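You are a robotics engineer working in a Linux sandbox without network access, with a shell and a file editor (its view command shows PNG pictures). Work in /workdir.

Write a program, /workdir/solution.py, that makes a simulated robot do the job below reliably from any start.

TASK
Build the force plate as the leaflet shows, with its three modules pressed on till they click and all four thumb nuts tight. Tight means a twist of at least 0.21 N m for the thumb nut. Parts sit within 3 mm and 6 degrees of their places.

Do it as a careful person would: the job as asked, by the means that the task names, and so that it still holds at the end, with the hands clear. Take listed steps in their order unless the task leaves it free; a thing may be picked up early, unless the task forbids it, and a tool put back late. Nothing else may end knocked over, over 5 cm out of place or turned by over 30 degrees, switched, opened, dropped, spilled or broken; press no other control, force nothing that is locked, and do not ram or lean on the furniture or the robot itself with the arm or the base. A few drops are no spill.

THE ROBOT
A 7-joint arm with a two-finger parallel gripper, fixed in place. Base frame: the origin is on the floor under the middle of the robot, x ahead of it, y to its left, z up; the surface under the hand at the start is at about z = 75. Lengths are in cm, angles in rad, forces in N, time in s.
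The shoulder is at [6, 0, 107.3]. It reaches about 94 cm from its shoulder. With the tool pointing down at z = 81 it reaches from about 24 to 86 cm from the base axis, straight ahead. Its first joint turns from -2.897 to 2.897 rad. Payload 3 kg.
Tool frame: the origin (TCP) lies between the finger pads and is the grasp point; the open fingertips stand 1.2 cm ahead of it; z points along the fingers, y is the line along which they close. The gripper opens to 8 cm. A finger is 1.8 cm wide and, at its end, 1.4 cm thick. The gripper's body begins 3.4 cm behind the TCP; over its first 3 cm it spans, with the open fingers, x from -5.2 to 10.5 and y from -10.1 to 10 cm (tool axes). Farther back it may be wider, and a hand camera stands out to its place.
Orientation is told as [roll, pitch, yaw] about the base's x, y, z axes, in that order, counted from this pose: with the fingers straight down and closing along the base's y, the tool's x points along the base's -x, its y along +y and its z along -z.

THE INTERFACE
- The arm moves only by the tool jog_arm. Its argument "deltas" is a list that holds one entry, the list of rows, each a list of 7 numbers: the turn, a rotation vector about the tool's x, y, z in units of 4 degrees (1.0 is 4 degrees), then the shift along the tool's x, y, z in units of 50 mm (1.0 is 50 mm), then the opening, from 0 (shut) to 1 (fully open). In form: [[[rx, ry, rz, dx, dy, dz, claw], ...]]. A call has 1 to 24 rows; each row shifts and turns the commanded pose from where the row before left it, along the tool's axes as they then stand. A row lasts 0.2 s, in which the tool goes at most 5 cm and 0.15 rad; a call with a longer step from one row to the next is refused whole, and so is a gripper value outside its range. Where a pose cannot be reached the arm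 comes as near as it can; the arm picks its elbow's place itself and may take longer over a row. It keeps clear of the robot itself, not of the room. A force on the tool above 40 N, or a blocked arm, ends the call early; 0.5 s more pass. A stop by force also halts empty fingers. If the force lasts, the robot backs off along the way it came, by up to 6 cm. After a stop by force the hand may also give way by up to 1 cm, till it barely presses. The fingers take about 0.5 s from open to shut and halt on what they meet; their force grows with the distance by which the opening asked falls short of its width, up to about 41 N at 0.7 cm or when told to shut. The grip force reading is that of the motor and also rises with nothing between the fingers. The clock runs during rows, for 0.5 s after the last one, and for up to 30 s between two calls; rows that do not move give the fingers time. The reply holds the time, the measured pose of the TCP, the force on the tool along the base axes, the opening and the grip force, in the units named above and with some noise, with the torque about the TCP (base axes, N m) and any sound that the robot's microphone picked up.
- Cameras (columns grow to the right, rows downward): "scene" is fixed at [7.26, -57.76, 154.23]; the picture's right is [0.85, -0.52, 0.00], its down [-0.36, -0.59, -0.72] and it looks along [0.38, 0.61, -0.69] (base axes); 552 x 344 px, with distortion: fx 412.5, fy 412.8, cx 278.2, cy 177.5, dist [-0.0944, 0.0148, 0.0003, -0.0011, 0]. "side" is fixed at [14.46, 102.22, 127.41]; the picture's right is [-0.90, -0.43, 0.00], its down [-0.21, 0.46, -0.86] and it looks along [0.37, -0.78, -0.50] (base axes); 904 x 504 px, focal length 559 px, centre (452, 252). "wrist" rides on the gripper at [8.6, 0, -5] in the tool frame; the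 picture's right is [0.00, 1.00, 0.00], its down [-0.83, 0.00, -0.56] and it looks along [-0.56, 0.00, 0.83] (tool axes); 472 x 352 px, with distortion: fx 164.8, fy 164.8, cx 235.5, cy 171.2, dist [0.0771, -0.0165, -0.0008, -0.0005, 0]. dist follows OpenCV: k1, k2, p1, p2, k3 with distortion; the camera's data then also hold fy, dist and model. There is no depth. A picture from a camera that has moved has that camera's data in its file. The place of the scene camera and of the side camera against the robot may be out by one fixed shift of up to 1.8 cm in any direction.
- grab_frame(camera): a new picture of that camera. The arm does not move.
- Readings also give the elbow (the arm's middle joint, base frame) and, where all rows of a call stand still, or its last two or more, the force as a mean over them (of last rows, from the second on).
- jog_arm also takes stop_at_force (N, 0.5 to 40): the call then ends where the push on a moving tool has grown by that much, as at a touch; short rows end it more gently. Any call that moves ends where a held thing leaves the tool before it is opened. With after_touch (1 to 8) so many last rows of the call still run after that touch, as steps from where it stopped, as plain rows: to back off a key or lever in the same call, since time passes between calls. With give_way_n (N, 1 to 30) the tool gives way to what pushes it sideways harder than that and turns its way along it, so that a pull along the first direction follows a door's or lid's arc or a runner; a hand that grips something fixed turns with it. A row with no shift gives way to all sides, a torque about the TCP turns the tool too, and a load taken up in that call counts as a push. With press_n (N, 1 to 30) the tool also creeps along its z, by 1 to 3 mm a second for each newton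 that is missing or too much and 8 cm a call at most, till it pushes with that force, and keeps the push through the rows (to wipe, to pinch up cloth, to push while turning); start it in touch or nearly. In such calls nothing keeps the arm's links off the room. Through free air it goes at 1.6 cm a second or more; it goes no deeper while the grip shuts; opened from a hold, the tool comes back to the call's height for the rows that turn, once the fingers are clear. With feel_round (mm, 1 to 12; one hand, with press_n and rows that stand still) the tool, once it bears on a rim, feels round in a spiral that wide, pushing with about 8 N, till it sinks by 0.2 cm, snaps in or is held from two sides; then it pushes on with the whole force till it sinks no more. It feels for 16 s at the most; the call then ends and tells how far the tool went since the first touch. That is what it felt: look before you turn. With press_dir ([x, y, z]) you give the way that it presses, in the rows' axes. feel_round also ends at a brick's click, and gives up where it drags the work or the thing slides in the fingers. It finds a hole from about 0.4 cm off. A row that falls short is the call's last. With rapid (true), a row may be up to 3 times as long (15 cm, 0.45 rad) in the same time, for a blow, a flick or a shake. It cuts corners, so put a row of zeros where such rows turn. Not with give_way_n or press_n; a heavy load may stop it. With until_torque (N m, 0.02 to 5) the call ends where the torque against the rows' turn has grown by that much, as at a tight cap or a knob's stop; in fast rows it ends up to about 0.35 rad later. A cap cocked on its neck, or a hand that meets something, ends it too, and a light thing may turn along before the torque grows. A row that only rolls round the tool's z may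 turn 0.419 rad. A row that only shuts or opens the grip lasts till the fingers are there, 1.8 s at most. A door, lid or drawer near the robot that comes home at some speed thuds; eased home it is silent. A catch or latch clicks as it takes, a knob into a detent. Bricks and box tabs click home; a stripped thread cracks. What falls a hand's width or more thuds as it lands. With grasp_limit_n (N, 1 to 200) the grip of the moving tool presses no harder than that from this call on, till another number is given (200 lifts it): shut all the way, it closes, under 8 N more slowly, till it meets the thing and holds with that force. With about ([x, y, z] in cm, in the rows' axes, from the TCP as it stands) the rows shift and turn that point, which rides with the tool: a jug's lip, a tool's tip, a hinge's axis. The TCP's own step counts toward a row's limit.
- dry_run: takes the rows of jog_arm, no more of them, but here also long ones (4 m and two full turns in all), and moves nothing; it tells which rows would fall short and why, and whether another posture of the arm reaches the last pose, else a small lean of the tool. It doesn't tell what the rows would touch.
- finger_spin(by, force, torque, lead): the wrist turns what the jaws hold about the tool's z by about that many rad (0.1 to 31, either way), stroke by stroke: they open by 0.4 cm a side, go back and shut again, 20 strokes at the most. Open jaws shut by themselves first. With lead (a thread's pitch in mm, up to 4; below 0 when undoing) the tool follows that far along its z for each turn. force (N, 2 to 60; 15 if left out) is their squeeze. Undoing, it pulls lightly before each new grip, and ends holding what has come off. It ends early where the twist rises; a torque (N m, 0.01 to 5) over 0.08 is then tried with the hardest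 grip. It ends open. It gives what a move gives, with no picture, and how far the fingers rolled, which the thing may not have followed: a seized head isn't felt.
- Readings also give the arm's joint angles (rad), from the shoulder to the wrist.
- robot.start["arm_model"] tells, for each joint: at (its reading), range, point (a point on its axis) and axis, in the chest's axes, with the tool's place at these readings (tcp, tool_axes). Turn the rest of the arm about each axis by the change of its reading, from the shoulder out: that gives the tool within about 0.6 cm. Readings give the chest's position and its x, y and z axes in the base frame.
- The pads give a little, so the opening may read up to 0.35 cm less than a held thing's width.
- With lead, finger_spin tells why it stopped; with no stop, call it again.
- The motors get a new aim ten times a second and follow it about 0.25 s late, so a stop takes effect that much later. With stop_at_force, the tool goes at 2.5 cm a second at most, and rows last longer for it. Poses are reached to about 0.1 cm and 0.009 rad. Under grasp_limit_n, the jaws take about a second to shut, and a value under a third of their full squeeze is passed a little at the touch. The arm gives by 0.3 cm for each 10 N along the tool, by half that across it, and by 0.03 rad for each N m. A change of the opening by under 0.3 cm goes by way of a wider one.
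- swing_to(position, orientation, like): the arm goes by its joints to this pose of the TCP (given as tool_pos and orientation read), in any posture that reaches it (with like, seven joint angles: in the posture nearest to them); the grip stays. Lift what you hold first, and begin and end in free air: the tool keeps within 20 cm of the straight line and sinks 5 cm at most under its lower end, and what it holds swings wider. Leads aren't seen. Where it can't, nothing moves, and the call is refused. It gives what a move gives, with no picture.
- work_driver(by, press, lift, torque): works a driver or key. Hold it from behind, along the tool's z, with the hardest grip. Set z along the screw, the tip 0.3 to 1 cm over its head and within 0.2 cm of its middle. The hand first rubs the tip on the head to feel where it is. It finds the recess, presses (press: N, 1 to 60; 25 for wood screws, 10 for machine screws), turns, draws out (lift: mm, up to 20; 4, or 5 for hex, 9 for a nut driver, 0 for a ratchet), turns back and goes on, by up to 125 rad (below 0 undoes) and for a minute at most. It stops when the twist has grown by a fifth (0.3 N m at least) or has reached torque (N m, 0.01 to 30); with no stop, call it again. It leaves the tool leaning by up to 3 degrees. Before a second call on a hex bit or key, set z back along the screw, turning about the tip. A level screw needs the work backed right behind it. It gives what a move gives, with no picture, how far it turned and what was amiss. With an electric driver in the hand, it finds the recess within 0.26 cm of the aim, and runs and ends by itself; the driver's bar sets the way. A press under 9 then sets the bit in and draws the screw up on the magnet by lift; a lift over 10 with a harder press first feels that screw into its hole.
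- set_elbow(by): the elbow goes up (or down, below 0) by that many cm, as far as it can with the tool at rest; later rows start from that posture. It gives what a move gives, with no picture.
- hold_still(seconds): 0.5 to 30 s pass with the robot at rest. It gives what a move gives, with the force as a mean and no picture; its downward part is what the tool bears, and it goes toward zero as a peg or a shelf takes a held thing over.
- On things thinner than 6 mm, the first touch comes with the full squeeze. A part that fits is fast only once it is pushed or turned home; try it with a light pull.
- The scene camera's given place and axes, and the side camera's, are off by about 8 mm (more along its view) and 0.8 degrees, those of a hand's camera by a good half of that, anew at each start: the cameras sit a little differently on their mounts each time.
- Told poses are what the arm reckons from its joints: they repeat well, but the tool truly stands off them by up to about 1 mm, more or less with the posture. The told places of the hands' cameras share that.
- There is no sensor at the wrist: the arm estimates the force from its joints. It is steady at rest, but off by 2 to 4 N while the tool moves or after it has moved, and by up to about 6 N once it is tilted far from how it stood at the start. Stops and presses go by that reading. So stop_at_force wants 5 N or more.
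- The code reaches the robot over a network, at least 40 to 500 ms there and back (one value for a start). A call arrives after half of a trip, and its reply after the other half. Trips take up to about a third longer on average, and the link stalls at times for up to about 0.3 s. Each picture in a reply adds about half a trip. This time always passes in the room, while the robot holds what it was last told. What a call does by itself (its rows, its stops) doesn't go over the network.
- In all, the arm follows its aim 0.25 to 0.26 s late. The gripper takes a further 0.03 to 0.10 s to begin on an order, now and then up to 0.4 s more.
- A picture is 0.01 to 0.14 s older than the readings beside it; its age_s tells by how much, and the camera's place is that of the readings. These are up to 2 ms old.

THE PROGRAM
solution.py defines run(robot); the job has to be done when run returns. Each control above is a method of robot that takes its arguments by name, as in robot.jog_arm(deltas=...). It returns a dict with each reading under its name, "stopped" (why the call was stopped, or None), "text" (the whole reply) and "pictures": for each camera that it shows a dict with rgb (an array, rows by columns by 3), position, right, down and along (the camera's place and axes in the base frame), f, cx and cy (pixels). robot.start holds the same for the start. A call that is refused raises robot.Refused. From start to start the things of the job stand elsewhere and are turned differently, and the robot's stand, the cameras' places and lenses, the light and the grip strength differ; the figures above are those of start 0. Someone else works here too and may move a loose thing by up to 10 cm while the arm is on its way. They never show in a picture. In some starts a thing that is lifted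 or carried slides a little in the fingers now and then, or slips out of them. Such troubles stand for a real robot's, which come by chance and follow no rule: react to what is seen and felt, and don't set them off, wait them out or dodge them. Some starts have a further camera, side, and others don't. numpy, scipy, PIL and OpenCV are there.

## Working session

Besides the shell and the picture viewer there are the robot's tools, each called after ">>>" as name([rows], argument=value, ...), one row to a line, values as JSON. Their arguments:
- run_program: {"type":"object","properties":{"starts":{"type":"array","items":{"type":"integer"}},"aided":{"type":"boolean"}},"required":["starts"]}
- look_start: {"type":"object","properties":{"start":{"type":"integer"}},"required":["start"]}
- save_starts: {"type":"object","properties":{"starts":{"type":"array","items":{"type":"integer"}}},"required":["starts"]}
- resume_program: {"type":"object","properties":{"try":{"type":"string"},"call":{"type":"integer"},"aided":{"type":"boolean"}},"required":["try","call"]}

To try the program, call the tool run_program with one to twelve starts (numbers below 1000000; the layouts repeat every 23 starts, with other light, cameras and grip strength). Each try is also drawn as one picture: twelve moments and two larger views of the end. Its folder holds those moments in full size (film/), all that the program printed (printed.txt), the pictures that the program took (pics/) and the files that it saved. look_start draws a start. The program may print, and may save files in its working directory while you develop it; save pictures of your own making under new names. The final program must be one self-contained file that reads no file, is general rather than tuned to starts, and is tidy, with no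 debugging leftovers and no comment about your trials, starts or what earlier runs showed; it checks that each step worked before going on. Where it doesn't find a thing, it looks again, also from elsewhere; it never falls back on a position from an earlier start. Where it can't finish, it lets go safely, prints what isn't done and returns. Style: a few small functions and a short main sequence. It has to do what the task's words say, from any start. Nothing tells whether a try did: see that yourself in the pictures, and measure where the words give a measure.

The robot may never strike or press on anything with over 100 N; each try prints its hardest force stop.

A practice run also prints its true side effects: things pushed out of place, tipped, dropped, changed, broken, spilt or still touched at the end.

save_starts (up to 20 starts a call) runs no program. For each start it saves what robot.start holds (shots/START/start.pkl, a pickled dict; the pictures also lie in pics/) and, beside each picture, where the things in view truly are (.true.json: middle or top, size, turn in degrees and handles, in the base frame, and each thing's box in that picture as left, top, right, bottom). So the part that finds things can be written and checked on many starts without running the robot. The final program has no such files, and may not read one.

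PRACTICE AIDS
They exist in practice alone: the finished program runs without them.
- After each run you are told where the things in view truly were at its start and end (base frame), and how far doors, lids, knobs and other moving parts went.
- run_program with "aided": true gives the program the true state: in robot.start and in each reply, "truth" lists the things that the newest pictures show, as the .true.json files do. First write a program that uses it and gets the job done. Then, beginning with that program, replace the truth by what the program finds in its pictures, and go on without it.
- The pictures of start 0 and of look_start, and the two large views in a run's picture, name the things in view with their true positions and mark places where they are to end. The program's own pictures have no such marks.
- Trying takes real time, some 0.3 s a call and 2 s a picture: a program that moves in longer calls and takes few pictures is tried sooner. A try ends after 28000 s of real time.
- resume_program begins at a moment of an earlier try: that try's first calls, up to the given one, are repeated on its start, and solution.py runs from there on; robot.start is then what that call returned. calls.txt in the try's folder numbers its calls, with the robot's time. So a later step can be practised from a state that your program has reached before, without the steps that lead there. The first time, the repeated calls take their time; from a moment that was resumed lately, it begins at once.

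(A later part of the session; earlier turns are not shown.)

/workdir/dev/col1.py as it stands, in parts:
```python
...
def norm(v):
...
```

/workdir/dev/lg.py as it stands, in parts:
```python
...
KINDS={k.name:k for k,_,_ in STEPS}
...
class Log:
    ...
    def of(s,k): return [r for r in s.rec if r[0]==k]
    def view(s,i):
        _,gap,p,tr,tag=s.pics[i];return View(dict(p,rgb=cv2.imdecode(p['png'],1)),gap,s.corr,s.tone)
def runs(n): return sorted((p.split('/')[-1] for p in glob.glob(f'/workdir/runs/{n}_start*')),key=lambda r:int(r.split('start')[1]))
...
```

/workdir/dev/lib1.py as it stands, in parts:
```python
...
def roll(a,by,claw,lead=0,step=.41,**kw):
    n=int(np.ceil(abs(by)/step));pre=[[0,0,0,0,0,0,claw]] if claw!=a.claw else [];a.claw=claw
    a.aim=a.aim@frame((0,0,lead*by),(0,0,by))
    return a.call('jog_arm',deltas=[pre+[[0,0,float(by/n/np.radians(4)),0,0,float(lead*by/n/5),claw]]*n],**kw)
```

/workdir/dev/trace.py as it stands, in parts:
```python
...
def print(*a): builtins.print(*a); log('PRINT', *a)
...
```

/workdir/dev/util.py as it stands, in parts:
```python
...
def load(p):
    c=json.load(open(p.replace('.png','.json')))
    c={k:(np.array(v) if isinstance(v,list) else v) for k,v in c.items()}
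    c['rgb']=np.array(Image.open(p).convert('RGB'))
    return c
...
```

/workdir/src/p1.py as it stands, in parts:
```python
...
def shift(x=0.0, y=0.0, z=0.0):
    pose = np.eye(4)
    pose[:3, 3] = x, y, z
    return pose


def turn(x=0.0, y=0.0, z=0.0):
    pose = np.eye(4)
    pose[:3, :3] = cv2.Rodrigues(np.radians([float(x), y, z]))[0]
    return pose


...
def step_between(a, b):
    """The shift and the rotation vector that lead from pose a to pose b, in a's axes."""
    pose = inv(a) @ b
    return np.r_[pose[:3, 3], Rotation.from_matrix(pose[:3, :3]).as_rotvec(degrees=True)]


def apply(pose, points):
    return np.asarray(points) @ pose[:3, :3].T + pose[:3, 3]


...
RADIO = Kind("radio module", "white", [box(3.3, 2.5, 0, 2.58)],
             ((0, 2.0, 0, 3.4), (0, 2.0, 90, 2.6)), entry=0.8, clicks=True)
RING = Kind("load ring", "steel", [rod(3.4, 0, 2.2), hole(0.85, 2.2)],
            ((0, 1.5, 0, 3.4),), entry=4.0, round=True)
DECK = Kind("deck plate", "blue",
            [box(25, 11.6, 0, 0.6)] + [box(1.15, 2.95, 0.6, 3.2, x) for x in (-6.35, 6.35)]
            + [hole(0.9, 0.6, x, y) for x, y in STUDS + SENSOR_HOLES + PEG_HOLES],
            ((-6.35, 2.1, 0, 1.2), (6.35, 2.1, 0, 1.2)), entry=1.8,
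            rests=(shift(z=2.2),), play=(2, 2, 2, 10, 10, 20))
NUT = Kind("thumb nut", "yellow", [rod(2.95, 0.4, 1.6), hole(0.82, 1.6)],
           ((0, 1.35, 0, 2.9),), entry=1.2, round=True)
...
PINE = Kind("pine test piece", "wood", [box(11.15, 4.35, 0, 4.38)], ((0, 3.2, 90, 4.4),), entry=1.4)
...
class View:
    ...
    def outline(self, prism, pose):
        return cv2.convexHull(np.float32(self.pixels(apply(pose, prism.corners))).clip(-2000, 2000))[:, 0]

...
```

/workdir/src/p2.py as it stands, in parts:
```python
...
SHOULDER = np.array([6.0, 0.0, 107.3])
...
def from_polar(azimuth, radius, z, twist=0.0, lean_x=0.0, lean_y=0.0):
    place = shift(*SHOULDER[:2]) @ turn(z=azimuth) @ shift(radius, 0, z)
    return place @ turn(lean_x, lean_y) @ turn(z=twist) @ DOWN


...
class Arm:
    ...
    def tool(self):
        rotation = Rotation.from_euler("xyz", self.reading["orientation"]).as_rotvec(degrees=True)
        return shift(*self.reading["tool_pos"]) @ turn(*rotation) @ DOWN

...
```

View /tmp/a.png

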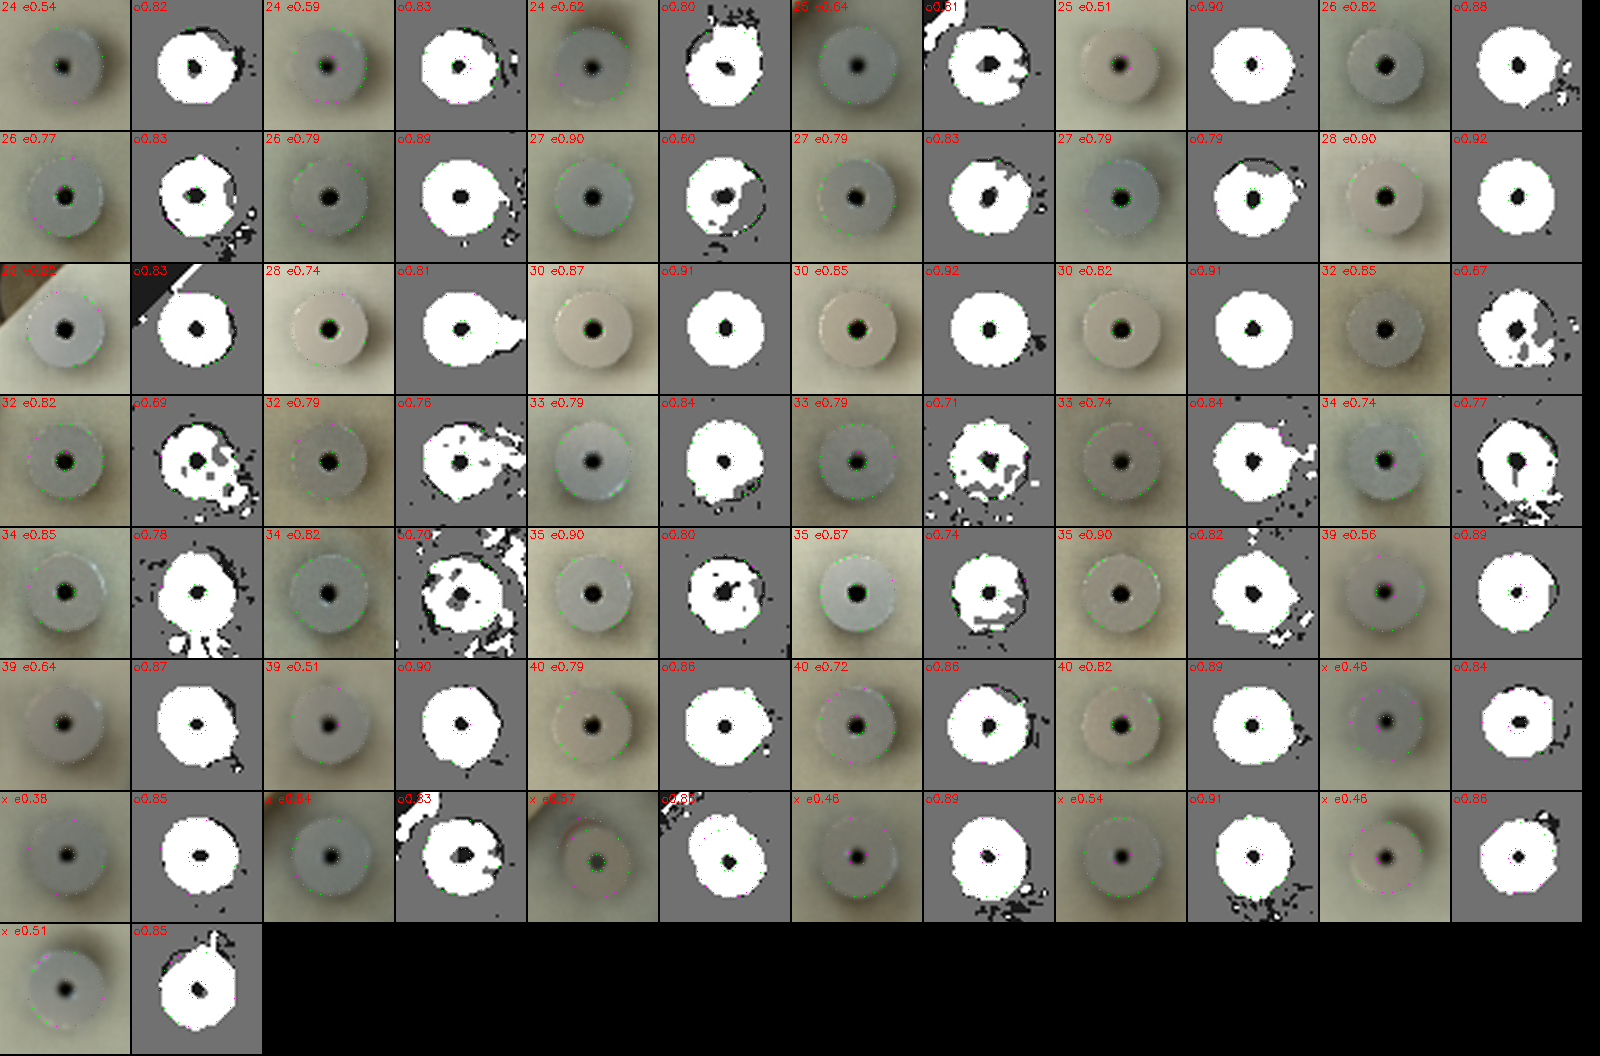

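```bash
cd /workdir/dev; export OMP_NUM_THREADS=1; cat > t7.py <<'E'
from lg import *
D={}
for r in runs('013'):
    L=Log(r)
    for _,i,n,T,*_ in L.of('plan'):
        k=KINDS[n];v=L.view(i)
        if T[2,2]<.9 or k in(DECK,PINE,RADIO):continue
        for j,p in enumerate(k.shape[:2] if k in(RING,NUT) else k.shape[:1]):
            o=v.outline(p,T).astype(float);e=np.roll(o,-1,0)-o
            if not p.smooth:m=norm(e,axis=1)>10;o=o[m];e=e[m]
            c=o+e/2;nn=e@[[0,1],[-1,0]]/norm(e,axis=1)[:,None];nn*=np.sign(((c-c.mean(0))*nn).sum(1))[:,None];off=np.arange(-4,4.01,.125)
            for g in(.5,1,1.6,2.2):
                pr=cv2.remap(np.float32((v.rgb+4)**g),np.float32(c[:,None]+off[:,None]*nn[:,None]),None,cv2.INTER_CUBIC);pr/=pr.mean(1,keepdims=True)
                d=norm(pr[:,12:]-pr[:,:-12],axis=2);D.setdefault((n,j),{}).setdefault(g,[]).append(np.mean(np.sort(off[6:-6][d.argmax(1)])[len(c)//5:len(c)-len(c)//5]))
for k,d in D.items(): print(k,{g:'%.2f+-%.2f'%(np.mean(x),np.std(x)) for g,x in d.items()})
E
python t7.py;  grep 'dry [^ ]' ../runs/013_start39/out.txt | cut -c1-200 | sed 's/.*dry//; s/[0-9.]\+//g; s/, //g' | sort | uniq -c | sort -rn | head -4;  grep -B3 -m1 'dry [^ ]' ../runs/013_start39/out.txt | cut -c1-220; grep -B3  'dry [^ ]' ../runs/013_start33/out.txt | cut -c1-200
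```

```text
('amplifier module', 0) {0.5: '0.67+-0.55', 1: '0.87+-0.46', 1.6: '1.11+-0.36', 2.2: '1.19+-0.39'}
('load ring', 0) {0.5: '0.18+-0.17', 1: '0.17+-0.18', 1.6: '0.17+-0.18', 2.2: '0.17+-0.19'}
('load ring', 1) {0.5: '-0.62+-0.38', 1: '-0.15+-0.24', 1.6: '0.13+-0.15', 2.2: '0.28+-0.08'}
('thumb nut', 0) {0.5: '-0.27+-0.12', 1: '-0.07+-0.12', 1.6: '0.17+-0.19', 2.2: '0.44+-0.24'}
('thumb nut', 1) {0.5: '-0.45+-0.26', 1: '-0.21+-0.18', 1.6: '-0.02+-0.11', 2.2: '0.09+-0.08'}
('vibration sensor', 0) {0.5: '0.20+-0.23', 1: '0.35+-0.24', 1.6: '0.54+-0.24', 2.2: '0.71+-0.24'}
('fence peg', 0) {0.5: '-0.56+-0.22', 1: '-0.42+-0.19', 1.6: '-0.25+-0.14', 2.2: '-0.10+-0.08'}
('backing board', 0) {0.5: '0.21+-0.45', 1: '0.27+-0.44', 1.6: '0.41+-0.47', 2.2: '0.62+-0.50'}
('battery module', 0) {0.5: '0.31+-0.14', 1: '0.36+-0.17', 1.6: '0.57+-0.34', 2.2: '0.82+-0.45'}
     71  row  (row : joint  at its end ( is at the shoulder); short by  cm and  rad; another posture of the arm reaches the last pose) (s)
     14  row  (row : joint  at its end ( is at the shoulder); short by  cm and  rad; another posture of the arm reaches the la (s)
     14  row  (row : joint  at its end ( is at the shoulder); short by  cm and  rad; another posture of the (s)
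     13  row  (row : joint  at its end ( is at the shoulder); short by  cm and  rad; another posture of the arm reaches the last p (s)
 #44 dry  (0.6s)
 #45 6  62.7 [36.44, 17.84, 91.27] [0.0, 0.525, 2.793] F [0.9, 0.9, -0.1] T [0.05, -0.01, -0.03] g 8.0 0.0   (1.1s)
 #46 PIC 14 (1.1s)
 #47 dry row 7, 8, 9 (row 7: joint 5, 6 at its end (1 is at the shoulder); short by 3.4 cm and 0.035 rad; another posture of the arm reaches the last pose) (0.5s)
FOUND load ring [38.31, 24.4, 75.0] [-0.0, 0.0, -0.3]
PLAN load ring 582 cost 0.0 [37.1, 40.5, 76.5, 37.7, 0.0, 0.0] open 5.0 
EXAMINE load ring [37.8  2.4 76.1] real 105
 #80 dry row 6, 7 (row 6: the arm would meet the robot's body; short by 1.1 cm and 0.035 rad; another posture of the arm reaches the last pose) (1.2s)
 #81 dry row 6, 7 (row 6: the arm would meet the robot's body; short by 1.1 cm and 0.035 rad; another posture of the arm reaches the last pose) (0.4s)
 #82 dry row 6, 7 (row 6: the arm would meet the robot's body; short by 1.1 cm and 0.035 rad; another posture of the arm reaches the last pose) (0.4s)
 #83 dry row 6, 7 (row 6: the arm would meet the robot's body; short by 1.1 cm and 0.035 rad; another posture of the arm reaches the last pose) (0.3s)
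--
FOUND vibration sensor [37.17, -16.39, 75.0] [-0.0, 0.0, -2.6]
PLAN vibration sensor 488 cost 0.0 [-27.7, 35.2, 78.3, 40.1, -0.0, 0.0] open 3.2 
EXAMINE vibration sensor [36.7 -7.3 77.9] real 200
 #113 dry row 3, 4 (row 3: the arm would meet the robot's body; short by 0.5 cm and 0.017 rad; another posture of the arm reaches the last pose) (1.1s)
 #114 dry row 3, 4 (row 3: the arm would meet the robot's body; short by 0.5 cm and 0.017 rad; another posture of the arm reaches the last pose) (0.3s)
 #115 dry row 3, 4 (row 3: the arm would meet the robot's body; short by 0.5 cm and 0.017 rad; another posture of the arm reaches the last pose) (0.4s)
 #116 dry row 3, 4 (row 3: the arm would meet the robot's body; short by 0.5 cm and 0.017 rad; another posture of the arm reaches the last pose) (0.3s)
```

```bash
cd /workdir/dev; export OMP_NUM_THREADS=1; grep -m47 '^ #' ../runs/013_start39/out.txt | grep -v 'PIC\|dry' | tail -6 | cut -c1-90; cat > ik.py <<'E'
from lg import *
M=pickle.load(open('../shots/0/start.pkl','rb'))['arm_model'];J=M['joints'];q0=np.array([j['at'] for j in J])
def fk(q):
    T=shift(0,0,107.3)
    for j,a in zip(J,q-q0): T=T@shift(*j['point'])@turn(*np.degrees(a)*np.array(j['axis']))@shift(*-np.array(j['point']))
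    E=shift(*M['tcp']);E[:3,:3]=np.array(M['tool_axes']).T;return T@E
def ik(G,q=q0):
    r=least_squares(lambda q:np.r_[step_between(G,fk(q))*[1,1,1,.3,.3,.3],q[2]*3],q);return r.x,r.cost
def stretch(tool):
    line = apply(tool, (0, 0, -20.7)) - SHOULDER;along = line @ tool[:3, 2]
    return np.hypot(along, np.sqrt(line @ line - along ** 2) - 8.8)
if __name__=='__main__':
  print([j['range'] for j in J])
  for z in(77,89):
    for lx,ly in((0,0),(0,-15),(0,-30),(0,-50),(30,0),(50,0),(0,30),(0,50)):
        q=q0;o=''
        for r in (70,60,50,44,38,32,26):
            G=from_polar(0,r,z,45,lx,ly);q1,c=ik(G,q)
            if c<.1:q=q1
            o+='| %d s%2d %4.1f %4.1f %4.1f %4.1f%s'%(r,stretch(G),*q1[3:],'!'*int(c>.1)) if r!=60 and r!=38 else ''
        print(z,'%3d %3d'%(lx,ly),o)
E
python ik.py
```

```text
 #30 11  38.2 [50.48, 33.79, 89.99] [-0.002, 0.265, 0.721] F [0.6, 0.8, -1.0] T [-0.12, 0.
 #33 13  42.5 [46.67, 31.82, 90.06] [-0.005, -0.002, 2.291] F [-0.1, 1.0, -0.5] T [-0.19, 
 #36 12  46.6 [45.46, 39.92, 90.02] [0.004, 0.26, -2.501] F [-1.2, -0.1, 0.4] T [0.0, -0.2
 #39 22  55.0 [32.57, -21.13, 91.18] [0.0, 0.522, 2.087] F [-0.6, 3.1, -0.6] T [-0.29, -0.
 #42 6  59.8 [40.71, -2.45, 91.26] [0.0, 0.52, 2.445] F [1.7, 2.5, -0.4] T [-0.12, 0.0, -0
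 #45 6  62.7 [36.44, 17.84, 91.27] [0.0, 0.525, 2.793] F [0.9, 0.9, -0.1] T [0.05, -0.01, Traceback (most recent call last):
  File "/workdir/dev/ik.py", line 2, in <module>
    M=pickle.load(open('../shots/0/start.pkl','rb'))['arm_model'];J=M['joints'];q0=np.array([j['at'] for j in J])
                                                                    ~^^^^^^^^^^
KeyError: 'joints'
```

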